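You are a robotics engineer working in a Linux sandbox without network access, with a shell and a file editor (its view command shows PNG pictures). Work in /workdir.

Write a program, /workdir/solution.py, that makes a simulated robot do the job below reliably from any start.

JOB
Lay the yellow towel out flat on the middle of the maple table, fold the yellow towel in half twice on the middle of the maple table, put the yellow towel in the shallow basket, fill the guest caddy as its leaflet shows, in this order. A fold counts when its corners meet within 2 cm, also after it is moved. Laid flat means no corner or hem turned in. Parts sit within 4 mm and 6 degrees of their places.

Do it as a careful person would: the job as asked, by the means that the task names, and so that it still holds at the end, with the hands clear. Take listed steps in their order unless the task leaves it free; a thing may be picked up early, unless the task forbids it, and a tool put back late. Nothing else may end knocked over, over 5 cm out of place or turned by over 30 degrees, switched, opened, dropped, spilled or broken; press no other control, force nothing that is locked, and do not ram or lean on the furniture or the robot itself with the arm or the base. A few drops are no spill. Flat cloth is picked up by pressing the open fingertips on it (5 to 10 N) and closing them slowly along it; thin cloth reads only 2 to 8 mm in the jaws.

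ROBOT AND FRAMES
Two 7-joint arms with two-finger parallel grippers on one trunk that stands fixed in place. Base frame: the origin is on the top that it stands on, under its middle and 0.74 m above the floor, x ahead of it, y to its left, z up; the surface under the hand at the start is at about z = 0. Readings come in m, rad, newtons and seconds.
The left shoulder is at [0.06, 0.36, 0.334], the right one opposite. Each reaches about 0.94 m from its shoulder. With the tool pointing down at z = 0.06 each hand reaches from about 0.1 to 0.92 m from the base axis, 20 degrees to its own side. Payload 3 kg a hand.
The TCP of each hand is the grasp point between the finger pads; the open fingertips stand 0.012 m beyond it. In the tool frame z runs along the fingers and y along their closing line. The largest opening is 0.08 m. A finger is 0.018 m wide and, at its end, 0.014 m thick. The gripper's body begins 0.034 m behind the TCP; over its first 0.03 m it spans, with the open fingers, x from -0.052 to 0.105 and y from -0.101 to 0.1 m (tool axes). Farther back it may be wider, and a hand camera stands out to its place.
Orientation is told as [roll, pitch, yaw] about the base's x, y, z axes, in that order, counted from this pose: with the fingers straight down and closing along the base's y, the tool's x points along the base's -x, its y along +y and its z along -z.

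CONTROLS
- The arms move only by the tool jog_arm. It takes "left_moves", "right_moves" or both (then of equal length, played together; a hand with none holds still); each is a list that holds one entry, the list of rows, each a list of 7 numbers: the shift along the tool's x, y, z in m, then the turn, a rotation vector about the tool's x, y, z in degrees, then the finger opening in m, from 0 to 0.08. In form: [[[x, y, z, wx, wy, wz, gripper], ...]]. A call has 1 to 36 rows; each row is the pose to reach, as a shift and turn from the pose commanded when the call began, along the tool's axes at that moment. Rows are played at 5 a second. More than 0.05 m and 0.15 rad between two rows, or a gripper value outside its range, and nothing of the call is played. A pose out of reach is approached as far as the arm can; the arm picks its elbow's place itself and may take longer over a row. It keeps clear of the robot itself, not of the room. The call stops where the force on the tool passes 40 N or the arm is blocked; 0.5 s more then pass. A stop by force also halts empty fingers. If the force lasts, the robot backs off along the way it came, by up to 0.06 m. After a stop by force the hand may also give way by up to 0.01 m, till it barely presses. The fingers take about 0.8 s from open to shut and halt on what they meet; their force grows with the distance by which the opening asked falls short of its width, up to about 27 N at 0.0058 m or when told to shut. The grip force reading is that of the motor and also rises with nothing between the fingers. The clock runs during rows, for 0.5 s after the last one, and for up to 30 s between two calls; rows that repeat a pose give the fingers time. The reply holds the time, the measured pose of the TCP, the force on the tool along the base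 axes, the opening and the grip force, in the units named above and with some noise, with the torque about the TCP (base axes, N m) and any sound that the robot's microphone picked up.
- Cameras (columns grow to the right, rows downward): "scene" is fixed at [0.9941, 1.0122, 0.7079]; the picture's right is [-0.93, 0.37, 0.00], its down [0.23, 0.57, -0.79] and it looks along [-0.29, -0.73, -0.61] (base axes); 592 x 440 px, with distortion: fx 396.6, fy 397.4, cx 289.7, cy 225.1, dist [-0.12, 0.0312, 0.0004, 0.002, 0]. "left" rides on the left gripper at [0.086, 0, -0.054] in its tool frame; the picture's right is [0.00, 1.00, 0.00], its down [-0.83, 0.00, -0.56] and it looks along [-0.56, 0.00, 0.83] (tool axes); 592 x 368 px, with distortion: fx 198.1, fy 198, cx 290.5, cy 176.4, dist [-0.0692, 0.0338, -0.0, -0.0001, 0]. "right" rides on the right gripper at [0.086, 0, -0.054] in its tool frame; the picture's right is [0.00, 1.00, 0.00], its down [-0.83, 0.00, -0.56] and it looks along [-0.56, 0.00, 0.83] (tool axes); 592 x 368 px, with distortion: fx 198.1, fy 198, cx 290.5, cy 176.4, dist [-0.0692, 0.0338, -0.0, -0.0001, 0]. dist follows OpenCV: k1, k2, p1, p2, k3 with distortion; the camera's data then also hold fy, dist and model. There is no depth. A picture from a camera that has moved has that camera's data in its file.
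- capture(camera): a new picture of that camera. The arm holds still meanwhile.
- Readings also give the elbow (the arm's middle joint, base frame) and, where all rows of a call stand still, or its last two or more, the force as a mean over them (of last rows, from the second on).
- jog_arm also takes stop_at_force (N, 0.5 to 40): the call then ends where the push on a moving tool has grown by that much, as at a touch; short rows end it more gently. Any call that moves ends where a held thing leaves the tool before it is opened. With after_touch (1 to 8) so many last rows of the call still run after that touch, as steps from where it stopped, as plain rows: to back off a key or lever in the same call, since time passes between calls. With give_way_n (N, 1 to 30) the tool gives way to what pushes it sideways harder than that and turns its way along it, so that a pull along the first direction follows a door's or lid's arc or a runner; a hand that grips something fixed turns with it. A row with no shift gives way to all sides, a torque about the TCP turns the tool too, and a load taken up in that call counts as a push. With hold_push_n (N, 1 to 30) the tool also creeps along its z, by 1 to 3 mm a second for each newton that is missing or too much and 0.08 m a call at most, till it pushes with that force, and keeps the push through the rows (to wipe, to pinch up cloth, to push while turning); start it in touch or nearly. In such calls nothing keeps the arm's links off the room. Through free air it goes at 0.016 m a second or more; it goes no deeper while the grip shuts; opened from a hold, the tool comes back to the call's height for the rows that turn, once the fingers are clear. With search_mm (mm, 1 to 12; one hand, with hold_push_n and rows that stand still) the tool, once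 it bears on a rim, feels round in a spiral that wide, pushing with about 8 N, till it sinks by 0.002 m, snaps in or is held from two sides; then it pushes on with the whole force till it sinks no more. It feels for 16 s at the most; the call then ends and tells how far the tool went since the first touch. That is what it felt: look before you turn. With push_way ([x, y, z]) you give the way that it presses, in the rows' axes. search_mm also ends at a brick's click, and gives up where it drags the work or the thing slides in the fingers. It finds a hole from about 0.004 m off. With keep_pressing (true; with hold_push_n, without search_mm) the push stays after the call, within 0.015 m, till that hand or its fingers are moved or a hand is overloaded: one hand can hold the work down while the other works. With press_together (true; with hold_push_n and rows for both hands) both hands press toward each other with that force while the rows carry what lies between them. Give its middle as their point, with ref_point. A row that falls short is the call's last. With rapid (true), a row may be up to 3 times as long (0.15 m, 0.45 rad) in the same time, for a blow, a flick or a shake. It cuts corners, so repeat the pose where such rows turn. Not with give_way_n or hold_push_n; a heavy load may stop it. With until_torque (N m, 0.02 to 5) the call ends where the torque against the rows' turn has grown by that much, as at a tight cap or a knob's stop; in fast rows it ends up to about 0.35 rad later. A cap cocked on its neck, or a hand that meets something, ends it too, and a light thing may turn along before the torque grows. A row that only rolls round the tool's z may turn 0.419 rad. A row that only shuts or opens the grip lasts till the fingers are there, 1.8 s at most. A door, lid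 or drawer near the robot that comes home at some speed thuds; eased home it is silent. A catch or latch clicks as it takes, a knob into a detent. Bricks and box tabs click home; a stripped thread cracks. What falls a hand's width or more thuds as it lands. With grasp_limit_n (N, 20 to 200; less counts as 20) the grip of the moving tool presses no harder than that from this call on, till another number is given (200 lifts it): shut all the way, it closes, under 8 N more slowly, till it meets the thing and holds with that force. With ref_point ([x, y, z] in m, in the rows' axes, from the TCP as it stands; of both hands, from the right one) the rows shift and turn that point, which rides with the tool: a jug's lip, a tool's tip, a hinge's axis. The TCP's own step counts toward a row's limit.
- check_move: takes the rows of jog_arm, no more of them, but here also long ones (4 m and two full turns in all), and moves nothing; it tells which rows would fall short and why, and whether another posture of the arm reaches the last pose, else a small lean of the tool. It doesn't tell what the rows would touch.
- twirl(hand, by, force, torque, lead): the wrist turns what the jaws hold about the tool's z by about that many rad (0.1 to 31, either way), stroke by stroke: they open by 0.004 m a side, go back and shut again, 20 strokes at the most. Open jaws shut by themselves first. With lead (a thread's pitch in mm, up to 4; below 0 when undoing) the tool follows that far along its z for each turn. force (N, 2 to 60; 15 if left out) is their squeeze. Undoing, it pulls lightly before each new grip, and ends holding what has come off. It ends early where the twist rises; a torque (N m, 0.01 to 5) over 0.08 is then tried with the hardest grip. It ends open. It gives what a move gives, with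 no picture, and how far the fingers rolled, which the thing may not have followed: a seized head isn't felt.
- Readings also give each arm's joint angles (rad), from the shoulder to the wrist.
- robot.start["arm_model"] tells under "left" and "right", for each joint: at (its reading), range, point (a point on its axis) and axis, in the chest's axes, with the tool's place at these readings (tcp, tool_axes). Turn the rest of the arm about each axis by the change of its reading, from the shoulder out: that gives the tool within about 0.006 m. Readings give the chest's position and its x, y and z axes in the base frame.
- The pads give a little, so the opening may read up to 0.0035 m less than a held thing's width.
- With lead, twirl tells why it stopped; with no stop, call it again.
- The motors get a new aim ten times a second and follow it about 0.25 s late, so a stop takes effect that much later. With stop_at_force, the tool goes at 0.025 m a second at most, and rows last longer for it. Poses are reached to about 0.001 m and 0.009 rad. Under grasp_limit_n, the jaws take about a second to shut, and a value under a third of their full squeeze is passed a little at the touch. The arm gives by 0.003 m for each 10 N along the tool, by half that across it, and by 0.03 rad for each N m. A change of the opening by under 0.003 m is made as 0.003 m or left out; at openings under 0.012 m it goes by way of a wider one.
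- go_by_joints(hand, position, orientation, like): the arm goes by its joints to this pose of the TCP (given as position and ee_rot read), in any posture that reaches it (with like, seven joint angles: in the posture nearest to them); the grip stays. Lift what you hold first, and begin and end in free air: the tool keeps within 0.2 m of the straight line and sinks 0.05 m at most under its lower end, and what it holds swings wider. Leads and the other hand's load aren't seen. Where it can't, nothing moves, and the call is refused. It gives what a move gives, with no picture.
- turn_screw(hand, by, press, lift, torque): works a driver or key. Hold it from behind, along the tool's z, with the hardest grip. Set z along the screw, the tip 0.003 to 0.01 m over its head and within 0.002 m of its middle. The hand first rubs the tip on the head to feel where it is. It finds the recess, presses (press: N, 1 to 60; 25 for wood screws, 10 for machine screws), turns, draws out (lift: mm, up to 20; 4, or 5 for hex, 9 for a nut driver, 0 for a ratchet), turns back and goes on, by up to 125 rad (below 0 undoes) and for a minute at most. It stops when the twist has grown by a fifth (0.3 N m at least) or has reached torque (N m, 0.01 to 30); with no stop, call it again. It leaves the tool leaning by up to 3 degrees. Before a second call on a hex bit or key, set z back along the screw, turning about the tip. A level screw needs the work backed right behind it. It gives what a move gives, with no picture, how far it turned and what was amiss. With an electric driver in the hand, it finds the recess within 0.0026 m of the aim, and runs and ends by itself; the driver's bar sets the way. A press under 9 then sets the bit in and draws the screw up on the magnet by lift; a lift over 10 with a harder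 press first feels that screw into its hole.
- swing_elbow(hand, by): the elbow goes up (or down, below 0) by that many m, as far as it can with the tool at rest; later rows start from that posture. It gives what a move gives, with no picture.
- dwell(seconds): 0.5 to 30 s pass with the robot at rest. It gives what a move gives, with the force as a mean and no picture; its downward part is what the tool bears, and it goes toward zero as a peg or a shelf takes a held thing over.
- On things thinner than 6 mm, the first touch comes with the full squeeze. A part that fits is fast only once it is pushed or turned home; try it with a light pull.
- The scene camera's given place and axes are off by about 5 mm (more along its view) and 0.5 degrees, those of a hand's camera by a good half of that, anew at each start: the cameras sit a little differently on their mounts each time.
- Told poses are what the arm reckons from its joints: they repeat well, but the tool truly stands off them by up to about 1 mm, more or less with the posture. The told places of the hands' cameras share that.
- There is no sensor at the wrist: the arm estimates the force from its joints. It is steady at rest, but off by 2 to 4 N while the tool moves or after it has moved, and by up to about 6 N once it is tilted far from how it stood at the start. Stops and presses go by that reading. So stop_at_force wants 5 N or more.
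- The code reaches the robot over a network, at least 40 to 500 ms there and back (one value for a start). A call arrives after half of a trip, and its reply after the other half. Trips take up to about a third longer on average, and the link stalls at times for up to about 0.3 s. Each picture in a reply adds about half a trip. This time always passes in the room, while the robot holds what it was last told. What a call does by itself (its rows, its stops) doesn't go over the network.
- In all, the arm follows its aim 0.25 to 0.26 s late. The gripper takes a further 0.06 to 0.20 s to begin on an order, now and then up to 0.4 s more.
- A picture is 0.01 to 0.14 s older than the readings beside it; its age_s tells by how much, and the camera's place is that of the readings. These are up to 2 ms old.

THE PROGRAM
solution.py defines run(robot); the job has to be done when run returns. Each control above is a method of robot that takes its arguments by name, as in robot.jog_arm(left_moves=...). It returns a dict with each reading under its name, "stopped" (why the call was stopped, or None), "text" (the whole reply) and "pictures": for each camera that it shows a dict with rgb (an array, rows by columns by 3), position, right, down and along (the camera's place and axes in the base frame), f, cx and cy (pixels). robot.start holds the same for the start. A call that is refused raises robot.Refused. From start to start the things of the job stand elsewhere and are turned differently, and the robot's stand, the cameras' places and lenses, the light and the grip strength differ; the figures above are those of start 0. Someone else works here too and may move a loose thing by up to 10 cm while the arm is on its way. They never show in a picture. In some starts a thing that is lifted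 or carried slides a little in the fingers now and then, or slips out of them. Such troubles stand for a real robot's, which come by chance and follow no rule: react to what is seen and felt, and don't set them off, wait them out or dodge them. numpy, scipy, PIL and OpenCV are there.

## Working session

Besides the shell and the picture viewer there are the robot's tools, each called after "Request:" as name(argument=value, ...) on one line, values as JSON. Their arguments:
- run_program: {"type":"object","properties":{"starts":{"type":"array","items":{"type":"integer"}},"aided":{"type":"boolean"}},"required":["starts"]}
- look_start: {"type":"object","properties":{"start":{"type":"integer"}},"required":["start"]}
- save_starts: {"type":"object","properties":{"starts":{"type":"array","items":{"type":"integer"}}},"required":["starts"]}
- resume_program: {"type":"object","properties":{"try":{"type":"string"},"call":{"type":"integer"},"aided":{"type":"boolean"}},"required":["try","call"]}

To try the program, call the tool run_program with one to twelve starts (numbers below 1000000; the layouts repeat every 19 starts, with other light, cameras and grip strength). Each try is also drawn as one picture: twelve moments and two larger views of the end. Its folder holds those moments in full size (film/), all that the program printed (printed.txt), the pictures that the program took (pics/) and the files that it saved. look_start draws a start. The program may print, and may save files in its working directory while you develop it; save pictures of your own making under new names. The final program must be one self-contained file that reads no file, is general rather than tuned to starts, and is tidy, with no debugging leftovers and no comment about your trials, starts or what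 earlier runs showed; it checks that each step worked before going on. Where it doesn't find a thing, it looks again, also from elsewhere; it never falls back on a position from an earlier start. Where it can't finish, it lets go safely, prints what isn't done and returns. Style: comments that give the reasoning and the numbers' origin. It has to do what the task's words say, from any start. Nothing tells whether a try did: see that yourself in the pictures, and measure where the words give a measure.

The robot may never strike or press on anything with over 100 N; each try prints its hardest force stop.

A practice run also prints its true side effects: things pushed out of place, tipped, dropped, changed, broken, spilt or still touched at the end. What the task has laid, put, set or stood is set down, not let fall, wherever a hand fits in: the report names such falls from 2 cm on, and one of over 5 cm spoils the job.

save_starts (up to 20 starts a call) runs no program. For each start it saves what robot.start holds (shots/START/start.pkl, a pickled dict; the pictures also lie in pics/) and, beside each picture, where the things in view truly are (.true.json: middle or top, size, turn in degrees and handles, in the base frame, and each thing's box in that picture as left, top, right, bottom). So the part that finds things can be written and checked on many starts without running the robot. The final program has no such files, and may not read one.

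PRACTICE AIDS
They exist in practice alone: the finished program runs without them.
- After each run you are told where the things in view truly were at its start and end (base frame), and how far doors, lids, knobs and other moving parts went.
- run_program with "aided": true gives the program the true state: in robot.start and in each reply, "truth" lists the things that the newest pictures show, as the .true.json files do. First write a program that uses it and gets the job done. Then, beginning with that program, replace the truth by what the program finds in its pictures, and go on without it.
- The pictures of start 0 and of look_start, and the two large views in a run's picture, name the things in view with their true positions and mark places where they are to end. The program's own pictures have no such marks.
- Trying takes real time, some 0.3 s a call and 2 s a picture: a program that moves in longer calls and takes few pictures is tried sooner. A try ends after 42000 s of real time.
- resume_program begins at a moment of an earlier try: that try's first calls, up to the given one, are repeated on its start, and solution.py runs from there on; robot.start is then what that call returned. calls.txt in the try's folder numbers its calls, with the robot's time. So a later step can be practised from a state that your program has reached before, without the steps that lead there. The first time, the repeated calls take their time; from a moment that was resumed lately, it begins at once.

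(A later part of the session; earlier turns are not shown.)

```bash
cd /workdir; cat src/1_core.py
```

```text
"""Lay the towel flat, fold it twice, put it in the basket, fill the guest caddy.

Lengths are in m and angles in degrees, in the base frame: x points to the table's front
edge, y to the robot's left.  Sizes of things are known; every place comes from pictures.
"""
from collections import namedtuple
from itertools import combinations, product

import cv2
import numpy as np
from scipy import ndimage, optimize
from scipy.spatial.transform import Rotation

HANDS = LEFT, RIGHT = "left", "right"
UP = np.array([0.0, 0.0, 1.0])
TOOL_DOWN = np.diag([-1.0, 1.0, -1.0])  # the tool's axes at roll = pitch = yaw = 0
LENS = np.array([0.086, 0.0, -0.054])  # the hand camera in the tool frame
WIDE = 0.08  # the largest opening


class Trouble(Exception):
    """A step did not work; the caller looks again and retries."""


# ------------------------------------------------------------------------------ geometry

def unit(v):
    return np.asarray(v, float) / max(np.linalg.norm(v), 1e-9)


def way(angle):
    """The level unit vector with this bearing."""
    return np.array([np.cos(np.radians(angle)), np.sin(np.radians(angle))])


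def bearing(v):
    return np.degrees(np.arctan2(v[1], v[0]))


def nearest(angle, to, period=360):
    """The equivalent of an angle that lies closest to another."""
    return (angle - to + period / 2) % period - period / 2 + to


def spin(angle):
    """Rotation in the plane; points given as rows go into a thing's frame by p @ spin."""
    return np.column_stack([way(angle), way(angle + 90)])


def about(axis, angle):
    return Rotation.from_euler(axis, angle, degrees=True).as_matrix()


def pointing(yaw, tilt=0.0, roll=0.0):
    """Tool axes: fingers down, swung by tilt towards the camera's side and by roll along
    the closing line, then turned about the vertical.  At yaw 0 the camera is on the
    robot's side."""
    return about("z", yaw) @ about("x", roll) @ about("y", tilt) @ TOOL_DOWN


def at(xy, z):
    """Points of the plane, raised to a height."""
    xy = np.asarray(xy, float)[..., :2]
    return np.concatenate([xy, np.full(xy.shape[:-1] + (1,), float(z))], axis=-1)


def circle(count):
    return way(np.arange(count) * 360 / count).T


def beyond_box(points, half):
    """Signed distance of points from a box of these half sizes round the origin."""
    over = np.abs(points) - half
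    return np.linalg.norm(np.maximum(over, 0), axis=-1) + np.minimum(over.max(axis=-1), 0)


class Box(namedtuple("Box", "middle angle half")):
    """A rectangle on the table; angle is the bearing of its first axis."""

    def place(self, local):
        return self.middle + np.asarray(local) @ spin(self.angle).T

    def corners(self):
        return self.place(np.array([[1, 1], [-1, 1], [-1, -1], [1, -1]]) * self.half)

    def gap(self, points):
        return beyond_box((points - self.middle) @ spin(self.angle), self.half)


# ------------------------------------------------------------------------------ the robot

Pose = namedtuple("Pose", "point axes grip", defaults=(None, None))  # None keeps the last


class Arm:
    """One arm's kinematics, from the model that the robot tells."""

    def __init__(self, model, chest):
        self.rest = np.array(model["at"])
        self.low, self.high = np.array(model["range"]).T
        self.points = np.array(model["point"]) + chest
        self.axes = np.array([unit(a) for a in model["axis"]])
        self.tcp = np.array(model["tcp"]) + chest
        self.tool = np.array(model["tool_axes"]).T
        self.shoulder = self.points[0]

    def forward(self, joints):
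        turn, shift, points, axes = np.eye(3), np.zeros(3), [], []
        steps = Rotation.from_rotvec(self.axes * (joints - self.rest)[:, None]).as_matrix()
        for step, point, axis in zip(steps, self.points, self.axes):
            points.append(turn @ point + shift)
            axes.append(turn @ axis)
            shift = shift + turn @ (point - step @ point)
            turn = turn @ step
        return turn @ self.tcp + shift, turn @ self.tool, np.array(points), np.array(axes)

    def posture(self, point, axes):
        """Joints for a pose with the elbow on top (third joint at 0), or None."""
        aim = bearing(point - self.shoulder)
        twist = (bearing(axes[:, 1]) - 90 - aim) * np.sign(self.axes[6, 2])
        twist = np.radians(nearest(twist, np.degrees(self.low[6] + self.high[6]) / 2))
        joints = np.array([np.radians(aim) * np.sign(self.axes[0, 2]), 0.3, 0, 1.9, 0, 1, twist])
        free = [0, 1, 3, 4, 5, 6]
        for _ in range(40):
            joints = np.clip(joints, self.low + 0.05, self.high - 0.05)
            tcp, tool, points, spindles = self.forward(joints)
            miss = np.r_[point - tcp, 0.3 * Rotation.from_matrix(axes @ tool.T).as_rotvec()]
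            if np.linalg.norm(miss) < 5e-4:
                return joints
            rates = np.r_[np.cross(spindles, tcp - points).T, 0.3 * spindles.T][:, free]
            step = np.linalg.solve(rates.T @ rates + 1e-4 * np.eye(6), rates.T @ miss)
            joints[free] += np.clip(step, -0.4, 0.4)
        return None

    def stretch(self, point, axes):
        """Distance from shoulder to wrist; the straight arm has 0.719.  The wrist lies
        0.207 behind the TCP and 0.088 off the tool's axis."""
        back = point - 0.207 * axes[:, 2] - self.shoulder
        along = back @ axes[:, 2]
        return np.hypot(along, np.linalg.norm(back - along * axes[:, 2]) - 0.088)

    def leaned(self, point, axes):
        """The axes, with the fingers swung away from the shoulder if the reach needs it."""
        hinge = unit(np.cross(point - self.shoulder, UP))
        for angle in np.radians(np.arange(0, 46, 2)):
            swung = Rotation.from_rotvec(hinge * angle).as_matrix() @ axes
            if self.stretch(point, swung) < 0.69:
                break
        return swung


class Robot:
    """The controls, spoken to in poses of the base frame."""

    def __init__(self, link):
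        self.link, self.now = link, link.start
        chest = np.array(self.now["chest position"])
        self.arm = {h: Arm(self.now["arm_model"][h], chest) for h in HANDS}
        self.grip = {h: self.width(h) if self.width(h) > 0.015 else 0.0 for h in HANDS}
        self.mount = {h: np.zeros(6) for h in HANDS}  # each camera's error on its mount

    def point(self, hand):
        return np.array(self.now[hand + "_position"])

    def axes(self, hand):
        return Rotation.from_euler("xyz", self.now[hand + "_ee_rot"]).as_matrix() @ TOOL_DOWN

    def width(self, hand):
        return self.now[hand + "_grip_width"]

    def force(self, hand):
        return np.array(self.now[hand + "_contact_force"])

    def reach(self, hand, point, yaw, grip=None):
        """A pose that points down as steeply as the reach allows."""
        point = np.array(point, float)
        return Pose(point, self.arm[hand].leaned(point, pointing(yaw)), grip)

    def look(self, hand):
        reply = self.link.capture(camera=hand)
        return Picture(reply["pictures"][hand], self.mount[hand])

    def call(self, control, **arguments):
        try:
            self.now = getattr(self.link, control)(**arguments)
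        except self.link.Refused as refusal:
            raise Trouble(f"{control} was refused: {refusal}") from None
        return self.now["stopped"]

    def play(self, paths, **options):
        """Plays poses row by row and returns why the call stopped, if it did.  A call
        without options is meant to arrive, so there a stop is trouble."""
        for first in range(0, len(next(iter(paths.values()))), 36):
            part = {h: path[first:first + 36] for h, path in paths.items()}
            rows = {}
            for hand, poses in part.items():
                origin, back = self.point(hand), self.axes(hand).T
                rows[hand + "_moves"] = [[np.r_[
                    back @ (p.point - origin),
                    Rotation.from_matrix(back @ p.axes).as_rotvec(degrees=True),
                    np.clip(p.grip, 0, WIDE)].tolist() for p in poses]]
                self.grip[hand] = poses[-1].grip
            stopped = self.call("jog_arm", **rows, **options)
            short = max(np.linalg.norm(self.point(h) - p[-1].point) for h, p in part.items())
            if not options and (stopped or short > 0.015):
                note(self.now['text'][:300].split('time:')[0])  #DBG
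                raise Trouble(stopped or f"a hand fell {short * 1000:.0f} mm short")
            if stopped:
                return stopped
        return None

    def move(self, ways, step=0.045, rest=0, **options):
        """Takes the hands through their waypoints together, by at most step and 0.14 rad
        a row (0.4 rad when only rolling), and then stands still for rest rows."""
        paths = {h: [Pose(self.point(h), self.axes(h), self.grip[h])] for h in ways}
        for goals in zip(*ways.values()):
            legs, count = {}, 1
            for hand, goal in zip(ways, goals):
                old = paths[hand][-1]
                new = Pose(*(o if g is None else np.asarray(g, float) for o, g in zip(old, goal)))
                turn = Rotation.from_matrix(old.axes.T @ new.axes).as_rotvec()
                shift = np.linalg.norm(new.point - old.point)
                rolls = shift < 1e-6 and np.linalg.norm(turn[:2]) < 1e-6
                count = max(count, shift / step, np.linalg.norm(turn) / (0.4 if rolls else 0.14))
                legs[hand] = old, new, turn
            for t in np.linspace(0, 1, int(np.ceil(count)) + 1)[1:]:
                for hand, (old, new, turn) in legs.items():
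                    paths[hand].append(Pose(old.point + t * (new.point - old.point),
                                            old.axes @ Rotation.from_rotvec(t * turn).as_matrix(),
                                            old.grip + t * (new.grip - old.grip)))
        return self.play({h: p[1:] + p[-1:] * rest for h, p in paths.items()}, **options)

    def go(self, hand, *poses, **options):
        return self.move({hand: poses}, **options)

    def travel(self, goals):
        """A move through free air.  Rows turn the short way round, so a long turn of the
        wrist starts with a plain roll.  They also let the elbow wander, so an arm whose
        elbow has sunk goes by its joints."""
        rows = {}
        for hand, goal in goals.items():
            joints = np.array(self.now[hand + "_joint angles"])
            posture = self.arm[hand].posture(goal.point, goal.axes)
            if posture is None:
                raise Trouble(f"the {hand} hand cannot reach {np.round(goal.point, 2)}")
            roll = np.degrees(posture[6] - joints[6]) * (1 if hand == RIGHT else -1)
            if abs(joints[2]) > 0.7 and self.point(hand)[2] > 0.2 and goal.point[2] > 0.2:
                angles = Rotation.from_matrix(goal.axes @ TOOL_DOWN).as_euler("xyz")
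                stopped = self.call("go_by_joints", hand=hand, position=goal.point.tolist(),
                                    orientation=angles.tolist(), like=posture.tolist())
                if stopped:
                    raise Trouble(stopped)
            elif abs(roll) > 75:
                self.go(hand, *(Pose(None, self.axes(hand) @ about("z", roll * k)) for k in (0.4, 0.8)))
            rows[hand] = [goal]
        self.move(rows)

    def mid_yaw(self, hand, xy):
        """The middle of the wrist's range of 328 degrees: 45 inwards of the arm's bearing."""
        return bearing(xy[:2] - self.arm[hand].shoulder[:2]) + (45 if hand == RIGHT else -45)

    def yaws(self, hand, xy):
        return 10 * (round(self.mid_yaw(hand, xy) / 10) + np.arange(-14, 15))

    def yaw_near(self, hand, xy, yaw, wish):
        """Of the two yaws with this closing line, the one nearer to wish that the wrist allows."""
        centre = self.mid_yaw(hand, xy)
        options = nearest(yaw, centre), nearest(yaw + 180, centre)
        return min(options, key=lambda y: (abs(y - centre) > 150, abs(y - wish)))


def overhead(xy, height, yaw=0.0, tilt=15.0, grip=WIDE):
    """The pose that puts a hand's camera at this place."""
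    axes = pointing(yaw, tilt)
    return Pose(at(xy, height) - axes @ LENS, axes, grip)
```

```bash
cd /workdir; cat src/2_vision.py; cat src/3_common.py
```

```text
# ------------------------------------------------------------------------------ pictures

CLEAR_ROWS = 226  # below this row a hand's camera sees its own fingers


class Picture:
    """A hand camera's picture, with its pose corrected by the measured mounting error."""

    def __init__(self, data, mount):
        self.data, self.rgb = data, data["rgb"]
        told = np.column_stack([data["right"], data["down"], data["along"]])
        self.eye = np.array(data["position"]) + told @ mount[:3]
        self.axes = told @ Rotation.from_rotvec(mount[3:]).as_matrix()
        self.matrix = np.array([[data["f"], 0, data["cx"]], [0, data["fy"], data["cy"]], [0, 0, 1]])
        self.smooth = self.tint = None

    def project(self, points):
        local = (points - self.eye) @ self.axes
        x, y = (local[..., i] / np.maximum(local[..., 2], 1e-3) for i in (0, 1))
        k1, k2, p1, p2, k3 = self.data["dist"]
        r2 = np.minimum(x * x + y * y, 6.0)
        k = 1 + r2 * (k1 + r2 * (k2 + r2 * k3))
        bent = np.stack([x * k + 2 * p1 * x * y + p2 * (r2 + 2 * x * x),
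                         y * k + 2 * p2 * x * y + p1 * (r2 + 2 * y * y)], axis=-1)
        return bent * self.matrix.diagonal()[:2] + self.matrix[:2, 2]

    def rays(self, pixels):
        flat = cv2.undistortPointsIter(np.reshape(pixels, (-1, 1, 2)).astype(float), self.matrix,
                                       np.array(self.data["dist"], float), None, None, (3, 30, 1e-6))
        return at(flat[:, 0], 1) @ self.axes.T

    def on_plane(self, pixels, z):
        rays = self.rays(pixels)
        return self.eye[:2] + rays[:, :2] * (z - self.eye[2]) / np.minimum(rays[:, 2:], -0.1)

    def clear(self, pixels):
        return ((pixels > 2) & (pixels < [self.rgb.shape[1] - 3, CLEAR_ROWS])).all(axis=-1)

    def read(self, image, points):
        """The image's values at a 2D array of points, and which of them are in view."""
        pixels = self.project(points).astype(np.float32)
        values = cv2.remap(image, pixels[..., 0], pixels[..., 1], cv2.INTER_LINEAR,
                           borderMode=cv2.BORDER_REPLICATE)
        return values, self.clear(pixels)

    def colours(self):
        if self.smooth is None:
            self.smooth = cv2.GaussianBlur(self.rgb.astype(np.float32), (0, 0), 0.7)
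        return self.smooth

    def tints(self):
        """log(R/G), log(B/G) and log G, less those of the maple table.  This takes out
        the exposure and the colour cast, and most of the shadows."""
        if self.tint is None:
            red, green, blue = cv2.split(np.log(self.colours() + 8))
            tint = cv2.merge([red - green, blue - green, green])
            some = tint[:CLEAR_ROWS:3, ::3].reshape(-1, 3)
            wood = some[(np.abs(some[:, :2] - [0.37, -0.42]) < 0.22).all(axis=1)]
            self.tint = tint - np.float32(np.median(wood, 0) if len(wood) > 200 else [0.33, -0.41, 4.5])
        return self.tint


# Colours as ranges of the first two tints.
HUES = {"green": ((-3.0, -0.5), (-1.5, 0.15)), "orange": ((0.22, 0.9), (-1.5, -0.05)),
        "pink": ((0.05, 0.5), (0.28, 0.65)), "purple": ((-0.1, 0.6), (0.7, 3.0)),
        "blue": ((-3.0, -0.48), (0.38, 3.0)), "white": ((-0.42, -0.13), (0.1, 0.5))}


def hue(picture, name):
    (a0, a1), (b0, b1) = HUES[name]
    return np.float32(cv2.inRange(picture.tints(), (a0, b0, -9), (a1, b1, 9)) > 0)


class Sheet:
    """A map of the table round a point; rows run along x and columns along y."""

    def __init__(self, middle, half, cell):
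        self.cell = cell
        self.xy = middle[:2] + self.offsets(*half)

    def offsets(self, half_x, half_y):
        x, y = (np.arange(-round(h / self.cell), round(h / self.cell) + 1) for h in (half_x, half_y))
        return np.stack(np.meshgrid(x, y, indexing="ij"), axis=-1) * self.cell

    def draw(self, picture, image, z):
        values, seen = picture.read(image, at(self.xy, z))
        return values * seen.reshape(seen.shape + (1,) * (values.ndim - 2))

    def peak(self, scores):
        cell = np.unravel_index(np.argmax(scores), scores.shape)
        return float(scores[cell]), self.xy[cell]

    def find_box(self, half, angles, score):
        """The best pose of a rectangular thing.  score gets the map's offsets in the
        thing's frame, to build its stencils from, and returns a map of merits."""
        offsets = self.offsets(*[np.hypot(*half) + 0.025] * 2)

        def best(trials):
            return max(((*self.peak(score(offsets @ spin(a))), a) for a in trials), key=lambda t: t[0])
        merit, middle, angle = best(best(angles)[2] + np.arange(-4, 5))
        return merit, Box(middle, float(angle), np.array(half))


def mean_under(values, stencil):
    """For every cell, the mean of a map under a stencil that is centred there."""
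    weights = np.float32(stencil) / max(np.count_nonzero(stencil), 1)
    return cv2.filter2D(np.float32(values), -1, weights, borderType=cv2.BORDER_CONSTANT)


def band(distance, low, high):
    return (distance > low) & (distance <= high)


def find_front_edge(picture):
    """x of the table's front edge: the line along y across which the brightness jumps at
    most places."""
    sheet = Sheet(np.array([0.75, picture.eye[1]]), (0.15, 0.35), 0.002)
    light, seen = picture.read(picture.tints(), at(sheet.xy, 0))
    jump = np.abs(ndimage.gaussian_filter1d(light, 1.2, axis=0, order=1)).sum(axis=-1) * seen
    return float(sheet.xy[np.argmax(np.percentile(jump, 35, axis=1)), 0, 0])


BASKET_HALF, BASKET_RIM = (0.153, 0.118), 0.046


def find_basket(picture):
    """Wicker is the only thing here with a strong fine pattern in the colours of wood.  Its
    braided rim, 13 mm wide, looks like the table, but the walls within it are dark."""
    tints = picture.tints()
    light = np.ascontiguousarray(tints[..., 2])
    wood = (np.abs(tints[..., 0]) < 0.2) & (tints[..., 1] < 0.15)
    rough = np.minimum(np.abs(light - cv2.medianBlur(light, 5)) / 0.05, 1) * wood
    dark = np.clip(cv2.GaussianBlur(light, (0, 0), 5) - light, -0.2, 0.2) / 0.2 * wood
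    sheet = Sheet(picture.eye + [0.03, 0, 0], (0.33, 0.35), 0.003)
    rough, dark = (sheet.draw(picture, np.float32(image), BASKET_RIM - 0.004) for image in (rough, dark))

    def score(local):
        gap = beyond_box(local, BASKET_HALF) + 0.013
        return (mean_under(rough, band(gap, -0.025, 0)) - mean_under(rough, band(gap, 0.01, 0.03))
                + mean_under(dark, band(gap, -0.01, 0)) - mean_under(dark, band(gap, 0, 0.01)))
    merit, basket = sheet.find_box(BASKET_HALF, range(-45, 135, 6), score)
    note('basket merit %.2f' % merit, basket.middle, basket.angle)  #DBG
    return basket if merit > 1.05 else None  # a basket in full view has 1.3 or more


def find_tray(picture):
    """The grey tray with what stands on it: a rectangle that is not the colour of wood."""
    tints, half = picture.tints(), (0.11, 0.075)
    sheet = Sheet(picture.eye, (0.25, 0.35), 0.004)
    grey = sheet.draw(picture, np.float32((tints[..., 1] > 0.15) & (tints[..., 2] < 0.1)), 0.012)
    grey -= sheet.draw(picture, np.float32(tints[..., 1] > 0.8), 0.012)

    def score(local):
        gap = beyond_box(local, half)
        return mean_under(grey, gap < 0) - mean_under(np.abs(grey), band(gap, 0.004, 0.024))
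    merit, tray = sheet.find_box(half, range(0, 180, 6), score)
    note('tray merit %.2f' % merit)  #DBG
    return tray if merit > 0.25 else None


def find_tub(picture):
    """Points of the blue tub that stands beyond the basket."""
    sheet = Sheet(picture.eye + [0, 0.25, 0], (0.4, 0.3), 0.008)
    blue = ndimage.binary_opening(sheet.draw(picture, hue(picture, "blue"), 0.03) > 0.5, iterations=2)
    return sheet.xy[blue & ~ndimage.binary_erosion(blue)]


# ------------------------------------------------------------------------------ round things

RED, GREEN, BLUE = range(3)
# A level circle, this high over a thing's foot.  Each of its edges has a radius and is
# brighter outside (+1) or inside (-1) in the channel that shows it best.
Rim = namedtuple("Rim", "height channel edges")
# hold is the TCP's height over the foot: enough for the fingertips to stay above the seat.
Part = namedtuple("Part", "name hue radius height hold seat rim")
CAP = Rim(0.078, BLUE, ((0.01, -1),))
# In the order of the leaflet, each with the seat that it shows, in the caddy's frame.
PARTS = SHAMPOO, BODY_WASH, LOTION, CANDLE, DISH, SOAP, CUP = (
    Part("shampoo", "green", 0.015, 0.078, 0.052, (-0.076, 0.033, 0.005), CAP),
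    Part("body wash", "orange", 0.015, 0.078, 0.052, (-0.030, 0.033, 0.005), CAP),
    Part("lotion", "pink", 0.015, 0.078, 0.052, (0.016, 0.033, 0.005), CAP),
    Part("candle", "purple", 0.021, 0.043, 0.037, (0.069, 0.032, 0.005),
         Rim(0.0428, GREEN, ((0.0184, -1),))),
    Part("dish", "blue", 0.028, 0.022, 0.026, (-0.048, -0.026, 0.005),
         Rim(0.0207, BLUE, ((0.0247, 1), (0.028, -1)))),
    Part("soap", "white", 0.0205, 0.022, 0.0235, (-0.048, -0.026, 0.019),
         Rim(0.0205, RED, ((0.0201, -1),))),
    Part("cup", "white", 0.025, 0.070, 0.052, (0.036, -0.028, 0.005),
         Rim(0.0707, BLUE, ((0.0218, 1),))))
RECESSED = tuple(part for part in PARTS if part is not SOAP)  # the soap's seat is the dish
CADDY_HALF, CADDY_TOP, TRAY_FLOOR = (0.1, 0.062), 0.015, 0.004
PLAY = 0.0008  # a recess is this much wider in radius than its part
SPOKES = 48


def rim_pixels(picture, middle, radius, sign, reach, channel):
    """Where a level circle's edge crosses each of its spokes, searched within reach."""
    steps = np.arange(-reach, reach, 0.0001)
    points = at(middle[:2] + circle(SPOKES)[:, None] * (radius + steps)[:, None], middle[2])
    colours, seen = picture.read(picture.colours(), points)
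    slope = sign * ndimage.gaussian_filter1d(colours[..., channel], 4, axis=1, order=1)
    crests = (slope == ndimage.maximum_filter1d(slope, 7, axis=1)) & seen
    crests[:, :2] = crests[:, -2:] = False
    merit = slope * crests * (1 - 0.5 * (steps / reach) ** 2)
    good = merit.max(axis=1) > 0.12  # grey levels in 0.1 mm; grain stays below this
    return picture.project(points[np.arange(SPOKES), merit.argmax(axis=1)][good])


def robust_fit(misses, start, scale):
    return optimize.least_squares(misses, start, loss="cauchy", f_scale=scale, x_scale=0.001).x


def fit_rim(pictures, foot, rim):
    """The foot under a rim, refined, and the share of spokes that agree with it.  From one
    picture the height stays as given, from several it is measured."""
    middle, free = foot + UP * rim.height, 3 if len(pictures) > 1 else 2
    for reach in (0.004, 0.0025, 0.0015):
        found = [(p, radius, rim_pixels(p, middle, radius, sign, reach, rim.channel))
                 for p in pictures for radius, sign in rim.edges]
        found = [f for f in found if len(f[2]) > 8]
        if len({id(f[0]) for f in found}) < free - 1:
            return foot, 0.0

        def misses(guess):
            x, y, z = *guess, *middle[free:]
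            return np.concatenate([np.linalg.norm(p.on_plane(pixels, z) - [x, y], axis=1) - radius
                                   for p, radius, pixels in found])
        middle[:free] = robust_fit(misses, middle[:free], reach / 5)
    agree = np.count_nonzero(np.abs(misses(middle[:free])) < 0.0006)
    return middle - UP * rim.height, agree / (SPOKES * len(pictures) * len(rim.edges))


def fit_caddy(pictures, caddy, parts, mount=None):
    """The caddy's pose from the rims of these parts' recesses, the share of spokes that
    agree, and the camera's mounting error, which is solved for if a start for it is given."""
    state = np.r_[caddy.middle, np.radians(caddy.angle), () if mount is None else mount]

    def unpack(state):
        views = pictures if mount is None else [Picture(p.data, state[3:]) for p in pictures]
        return Box(state[:2], np.degrees(state[2]), caddy.half), views
    for reach in (0.008, 0.004, 0.002):
        box, views = unpack(state)
        found = [np.vstack([np.column_stack([pixels, np.tile([*part.seat[:2], part.radius + PLAY], (len(pixels), 1))])
                            for part in parts for pixels in
                            [rim_pixels(view, at(box.place(part.seat[:2]), CADDY_TOP), part.radius + PLAY, 1, reach, RED)]])
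                 for view in views]
        if min(map(len, found)) < 12:
            return caddy, 0.0, mount

        def misses(state):
            box, views = unpack(state)
            return np.concatenate([
                np.linalg.norm(v.on_plane(f[:, :2], CADDY_TOP) - box.place(f[:, 2:4]), axis=1) - f[:, 4]
                for v, f in zip(views, found)] + [0.05 * state[3:]])
        state = robust_fit(misses, state, reach / 6)
    share = np.count_nonzero(np.abs(misses(state)) < 0.0007) / SPOKES / len(parts) / len(pictures)
    return unpack(state)[0], share, state[3:]


def find_caddy(picture, empty, angles=range(-180, 180, 6)):
    """The caddy by its bamboo, which is lighter and yellower than the table, and by the dark
    rims and coloured floors of the recesses that are still empty."""
    sheet = Sheet(picture.eye + [0.1, 0, 0], (0.22, 0.3), 0.003)
    tints = sheet.draw(picture, picture.tints(), CADDY_TOP)
    bamboo = np.clip(-tints[..., 1] * 5, -1, 1) * (np.abs(tints[..., 1]) < 0.4)
    light = np.clip(tints[..., 2] - cv2.GaussianBlur(tints[..., 2], (0, 0), 4), -0.2, 0.2) / 0.2
    floors = {part: sheet.draw(picture, hue(picture, part.hue), 0.009) for part in empty if part.rim is CAP}

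    def score(local):
        gap = beyond_box(local, CADDY_HALF)
        rims = {p: np.linalg.norm(local - p.seat[:2], axis=-1) - p.radius - PLAY for p in RECESSED}
        merit = (mean_under(bamboo, (gap < 0) & (np.min(list(rims.values()), axis=0) > 0))
                 - mean_under(bamboo, band(gap, 0, 0.02))) / 2
        if empty:
            rim = np.min([rims[p] for p in empty], axis=0)
            merit += mean_under(light, band(rim, 0, 0.005)) - mean_under(light, band(rim, -0.005, 0))
        return merit + sum(mean_under(floor, rims[p] < -0.003) for p, floor in floors.items()) / 3
    merit, caddy = sheet.find_box(CADDY_HALF, angles, score)
    note('caddy merit %.2f' % merit)  #DBG
    return caddy if merit > 0.3 else None


def find_part(pictures, part, around, span, foot=TRAY_FLOOR):
    """Where a part's foot stands, or None.  All pictures must show a circle of its size at
    its height, and its colour on the body below."""
    sheet, rim = Sheet(around, (span, span), 0.002), part.rim
    offsets = sheet.offsets(0.044, 0.044)
    radii = np.linalg.norm(offsets, axis=-1)
    rounds, tinted = [], []
    for picture in pictures:
        light = sheet.draw(picture, np.log(picture.colours()[..., rim.channel] + 20), foot + rim.height)
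        slopes = [ndimage.gaussian_filter1d(light, 0.7, axis=axis, order=1) for axis in (0, 1)]
        strength = np.hypot(*slopes) + 0.03
        ring = sum(sign * (np.abs(radii - r) < 0.0015) / r for r, sign in rim.edges)[..., None] * offsets
        rounds.append(sum(mean_under(slopes[i] / strength, ring[..., i]) for i in (0, 1)))
        body = sheet.draw(picture, hue(picture, part.hue), foot + 0.68 * part.height)
        tinted.append(mean_under(body, radii < part.radius + 0.002))
    enough = 0.08 if part is CANDLE else 0.25  # from above, a candle shows little of its glass
    colour = np.minimum(np.mean(tinted, 0) / enough, 1)
    merit, xy = sheet.peak((np.mean(rounds, 0) + np.min(rounds, 0)) / 2 * colour * (colour > 0.5))
    place, share = fit_rim(pictures, at(xy, foot), rim)
    note(part.name, 'merit %.2f share %.2f foot %.4f' % (merit, share, place[2]))  #DBG
    return place if merit > 0.15 and share > 0.45 and abs(place[2] - foot) < 0.008 else None

# ------------------------------------------------------------------------------ looking round

def other(hand):
    return LEFT if hand == RIGHT else RIGHT


def parked(hand):
    """A pose on the hand's own side, above everything and out of the other's way."""
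    return Pose(np.array([0.42, 0.52 if hand == LEFT else -0.52, 0.33]), pointing(0))


def search(robot, hand, finder, name, xy, height):
    """Looks for a thing from above a place, and then from places round it."""
    for shift, yaw in ((0, 0), 0), ((0.05, -0.13), 20), ((0.05, 0.13), -20), ((-0.08, 0), 0):
        robot.travel({hand: overhead(np.add(xy, shift), height, yaw, 10, None)})
        found = finder(robot.look(hand))
        if found is not None:
            return found
    raise Trouble(f"the {name} is not to be seen")


def persist(step, recover, tries=3):
    """Runs a step until it works, making the robot safe after each failure."""
    for left in reversed(range(tries)):
        try:
            return step()
        except Trouble as trouble:
            print(f"Trouble: {trouble}.")
            note(f"Trouble: {trouble}.")  #DBG
            recover()
            if not left:
                raise
```

```bash
cd /workdir; cat src/6_caddy.py; cat dev/m_caddy.py
```

```text
# ------------------------------------------------------------------------------ the caddy

CARRY = 0.1  # a carried part's foot passes over the bottles, whose caps reach to 0.084


def aside(point, axes):
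    """The TCP's place, level with a point, from which the camera looks most steeply down on
    what stands below that point without losing it over the picture's top edge."""
    return point - (0.06 + 0.15 * axes[2, 0]) * at(unit(axes[:2, 0]), 0)


def hand_underside(opening):
    """Points of the faces of the hand that come down on things, in the tool frame."""
    jaw = opening / 2
    faces = [(-0.02, 0.02, 0, 0.102, 0.034), (-0.03, 0.03, 0, 0.102, 0.08),  # body
             (-0.053, -0.03, 0, 0.018, 0.043), (0.075, 0.11, 0, 0.02, 0.048),  # plug, camera
             (0.03, 0.075, 0, 0.02, 0.062),  # the camera's stalk
             (-0.01, 0.01, jaw, jaw + 0.014, -0.012), (-0.01, 0.01, jaw, jaw + 0.026, 0.012)]
    half = np.array([(x, y, -height) for x0, x1, y0, y1, height in faces
                     for x in np.linspace(x0, x1, 4) for y in np.linspace(y0, y1, 2 + int((y1 - y0) / 0.01))])
    return np.vstack([half, half * [1, -1, 1]])


class Filling:
    """Brings the parts from the tray into the caddy, one hand doing all."""

    def __init__(self, robot, y_mid):
        self.robot, self.y_mid, self.hand = robot, y_mid, RIGHT
        self.caddy, self.tray, self.places, self.seated = None, None, {}, []

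    def empty(self):
        return [part for part in RECESSED if part not in self.seated]

    def view(self, point, axes, grip=None):
        self.robot.travel({self.hand: Pose(point, axes, grip)})
        return self.robot.look(self.hand)

    def orbit(self, xy, height, yaws):
        """Pictures of a place from several sides.  Yaws are counted towards the other arm,
        the way in which the wrist turns farthest."""
        side, pictures = 1 if self.hand == RIGHT else -1, []
        for yaw in sorted(yaws, reverse=self.robot.axes(self.hand)[1, 1] < 0):
            pictures.append(self.view(*self.robot.reach(self.hand, at(xy, height), side * yaw, WIDE)))
        return pictures

    def survey(self, finder, name):
        return search(self.robot, self.hand, finder, name, (0.48, self.y_mid - 0.32), 0.42)

    def prepare(self):
        """Finds the caddy, gives the job to the nearer hand, and measures how that hand's
        camera sits on its mount: the recesses must come out alike from all sides."""
        self.caddy = self.survey(lambda picture: find_caddy(picture, self.empty()), "caddy")
        self.hand = LEFT if self.caddy.middle[1] > 0 else RIGHT
        self.robot.travel({other(self.hand): parked(other(self.hand))})
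        middle = self.caddy.middle
        pictures = self.orbit(middle - [0.09, 0], 0.21, [0]) + self.orbit(middle, 0.15, [0, 90, 180])
        caddy = find_caddy(pictures[-1], self.empty()) or self.caddy
        self.caddy, share, mount = fit_caddy(pictures, caddy, self.empty(), np.zeros(6))
        note('calibrated', self.hand, self.caddy.middle, self.caddy.angle, share, mount * 1000)  #DBG
        if share < 0.6:
            raise Trouble("the caddy's recesses are not where its outline puts them")
        self.robot.mount[self.hand] = mount

    def take_stock(self, wanted):
        """Finds the parts that are still to be brought: on the tray, and if the wanted one
        is not there, on the table and the caddy, where it may have slipped or been moved."""
        self.tray, self.places = self.survey(find_tray, "tray"), {}
        for middle, span, feet in ((self.tray.middle, 0.13, [TRAY_FLOOR]),
                                   (self.caddy.middle, 0.13, [0.003, CADDY_TOP]),
                                   (self.tray.middle + [0.04, 0.13], 0.15, [0.0]),
                                   (self.tray.middle + [0.04, -0.13], 0.15, [0.0])):
            pictures = self.orbit(middle, 0.19, [0, 180])
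            for part, foot in product(PARTS, feet):
                if part not in self.seated and part not in self.places:
                    place = find_part(pictures, part, middle, span, foot)
                    if place is not None:
                        self.places[part] = place
            if wanted in self.places:
                return
        raise Trouble(f"the {wanted.name} does not stand anywhere in sight")

    def seat(self, part):
        return at(self.caddy.place(part.seat[:2]), part.seat[2])

    def room(self, part, foot, axes):
        """How far the hand stays from other things when it holds a part at this place."""
        point, arm = foot + UP * part.hold, self.robot.arm[self.hand]
        if max(arm.stretch(p, axes) for p in (point, aside(point + UP * CARRY, axes))) > 0.695:
            return -1.0
        points = point + hand_underside(2 * part.radius + 0.014) @ axes.T
        standing = {**self.places, **{p: self.seat(p) for p in self.seated if p is not DISH}}
        gaps = [np.maximum(np.linalg.norm(points[:, :2] - place[:2], axis=1) - p.radius,
                           points[:, 2] - place[2] - p.height).min()
                for p, place in standing.items() if p is not part]
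        # The leaflet stands behind the tray and leans back by 3 in 4.
        leaflet = self.tray.corners()[:, 0].min() - 0.015
        return min(gaps + [0.8 * (points[:, 0] + 0.75 * points[:, 2] - leaflet).min(), 0.008])

    def choose_grip(self, part):
        """Tool axes for taking and for seating a part.  It is round, so the two yaws are
        free; the tilt must be the same.  Room counts first, then little turning."""
        spots, options = (self.places[part], self.seat(part)), []
        now = bearing(self.robot.axes(self.hand)[:, 1]) - 90
        for tilt in (0, -12, 12):
            rooms = [{yaw: self.room(part, spot, pointing(yaw, tilt))
                      for yaw in self.robot.yaws(self.hand, spot)} for spot in spots]
            for (take, a), (put, b) in product(rooms[0].items(), rooms[1].items()):
                effort = 20 * abs(tilt) + abs(put - take) + abs(nearest(now, take) - take)
                options.append((min(a, b) + 0.2 * (a + b) - 1e-5 * effort, take, put, tilt, a, b))
        _, take, put, tilt, *rooms = max(options)
        note(part.name, 'grip', take, put, tilt, np.array(rooms) * 1000)  #DBG
        if min(rooms) < -0.002:
            raise Trouble(f"there is no room for the hand round the {part.name}")
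        return pointing(take, tilt), pointing(put, tilt)

    def lower(self, point, axes):
        """Across at the present height, then straight down, the last bit slowly."""
        robot, hand = self.robot, self.hand
        robot.go(hand, Pose(at(point, robot.point(hand)[2]), axes), Pose(point + UP * 0.01),
                 Pose(point + UP * 0.003), Pose(point), step=0.025)

    def rise(self, height=CARRY + 0.025):
        point = self.robot.point(self.hand)
        if point[2] < height:
            self.robot.go(self.hand, Pose(at(point, height)), step=0.03)

    def holds(self, part):
        return (self.robot.grip[self.hand] == 0
                and -0.005 < self.robot.width(self.hand) - 2 * part.radius < 0.003)

    def measure(self, part, place, axes):
        """A part's place from two sides of the spot over it, ending right above it."""
        above = at(place, CARRY + 0.025)
        pictures = [self.view(aside(above + UP * 0.02, axes), axes, 2 * part.radius + 0.014),
                    self.view(above, axes)]
        found, share = fit_rim(pictures, place, part.rim)
        note('  measured', share, (found - place) * 1000)  #DBG
        if share < 0.4:
            raise Trouble(f"the {part.name} does not stand where it should")
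        return found

    def take(self, part, axes):
        """Grips a part and returns where its foot is in the tool frame."""
        robot, hand = self.robot, self.hand
        place = self.places[part] = self.measure(part, self.places[part], axes)
        self.lower(place + UP * part.hold, axes)
        robot.go(hand, Pose(None, None, 0.0), rest=3, grasp_limit_n=20)
        if not self.holds(part):
            raise Trouble(f"the fingers did not close on the {part.name}")
        foot = (place - robot.point(hand)) @ robot.axes(hand) * [1, 0, 1]  # the jaws centre it in y
        self.rise(CARRY + part.hold)
        return foot

    def sight_seat(self, part, axes):
        """With the part in the hand, measures where its seat is now."""
        for _ in range(3):
            seat = self.seat(part)
            picture = self.view(aside(at(seat, CARRY + part.hold), axes), axes)
            _, share, _ = fit_caddy([picture], self.caddy, self.empty())
            rim = DISH.rim if part is SOAP else Rim(0.01, RED, ((part.radius + PLAY, 1),))
            found, own_share = fit_rim([picture], at(seat, DISH.seat[2]), rim)
            note('  seat', share, own_share, (found - seat)[:2] * 1000)  #DBG
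            if share > 0.3 and own_share > 0.4:
                self.caddy = self.caddy._replace(middle=self.caddy.middle + (found - seat)[:2])
                return self.seat(part)
            self.find_caddy_again()
        raise Trouble(f"the seat of the {part.name} cannot be made out")

    def find_caddy_again(self):
        angles = self.caddy.angle + np.arange(-42, 43, 6)
        self.caddy = self.survey(lambda picture: find_caddy(picture, self.empty(), angles), "caddy")

    def set_down(self, point, axes, stir=0.0):
        """Feels down to 3 mm below a point and returns how far above it the tool ended.
        Aim and grip are together about as uncertain as the play in a recess, so the tool may
        stir in a small circle while the foot passes the rim, 10 mm over the floor."""
        self.lower(point + UP * 0.013, axes)
        spiral = [point + at(stir * way(60 * row), 0.012 - 0.0004 * row) for row in range(18 if stir else 0)]
        self.robot.go(self.hand, *(Pose(p, axes) for p in spiral + [point + UP * 0.004, point - UP * 0.003]),
                      step=0.0025, stop_at_force=10)
        note('  down', (self.robot.point(self.hand) - point) * 1000, self.robot.force(self.hand))  #DBG
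        return self.robot.point(self.hand)[2] - point[2]

    def let_go(self, part):
        self.robot.go(self.hand, Pose(None, None, 2 * part.radius + 0.014), rest=2)
        self.rise()

    def bring(self, part):
        if part not in self.places:
            self.take_stock(part)
        take, put = self.choose_grip(part)
        foot = self.take(part, take)
        try:
            seat = self.sight_seat(part, put)
            short = self.set_down(seat - put @ foot, put, 0.0 if part is SOAP else 0.002)
            if short > 0.0025 or not self.holds(part):
                raise Trouble(f"the {part.name} did not go down into its seat")
        except Trouble:
            # It caught on the rim or slid in the fingers.  On its old spot it stands level
            # again, ready for a fresh grip.
            if self.holds(part):
                self.rise(CARRY + part.hold)
                self.robot.travel({self.hand: Pose(at(self.places[part], CARRY + part.hold), take)})
                self.set_down(self.places[part] - take @ foot, take)
            raise
        self.let_go(part)
        del self.places[part]
        off = self.measure(part, seat, put) - seat
        truth(self.robot, part, 'seated')  #DBG
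        if np.linalg.norm(off[:2]) > 0.005 or abs(off[2]) > 0.003:  # stirring shifts the caddy by 2 mm
            raise Trouble(f"the {part.name} does not sit in its place")
        self.seated.append(part)

    def run(self):
        persist(self.prepare, self.rise)
        for part in PARTS:
            def recover(part=part):
                truth(self.robot, part, 'trouble')  #DBG
                self.let_go(part)
                self.places = {}
            persist(lambda part=part: self.bring(part), recover, 6)
def run(link):
    robot=Robot(link)
    try:
        robot.travel({LEFT:parked(LEFT)})
        Filling(robot,true_y(link)).run()
    except Trouble as e: say('TROUBLE',e)
    say('t',robot.now['time'],_time.time()-_T0)
```

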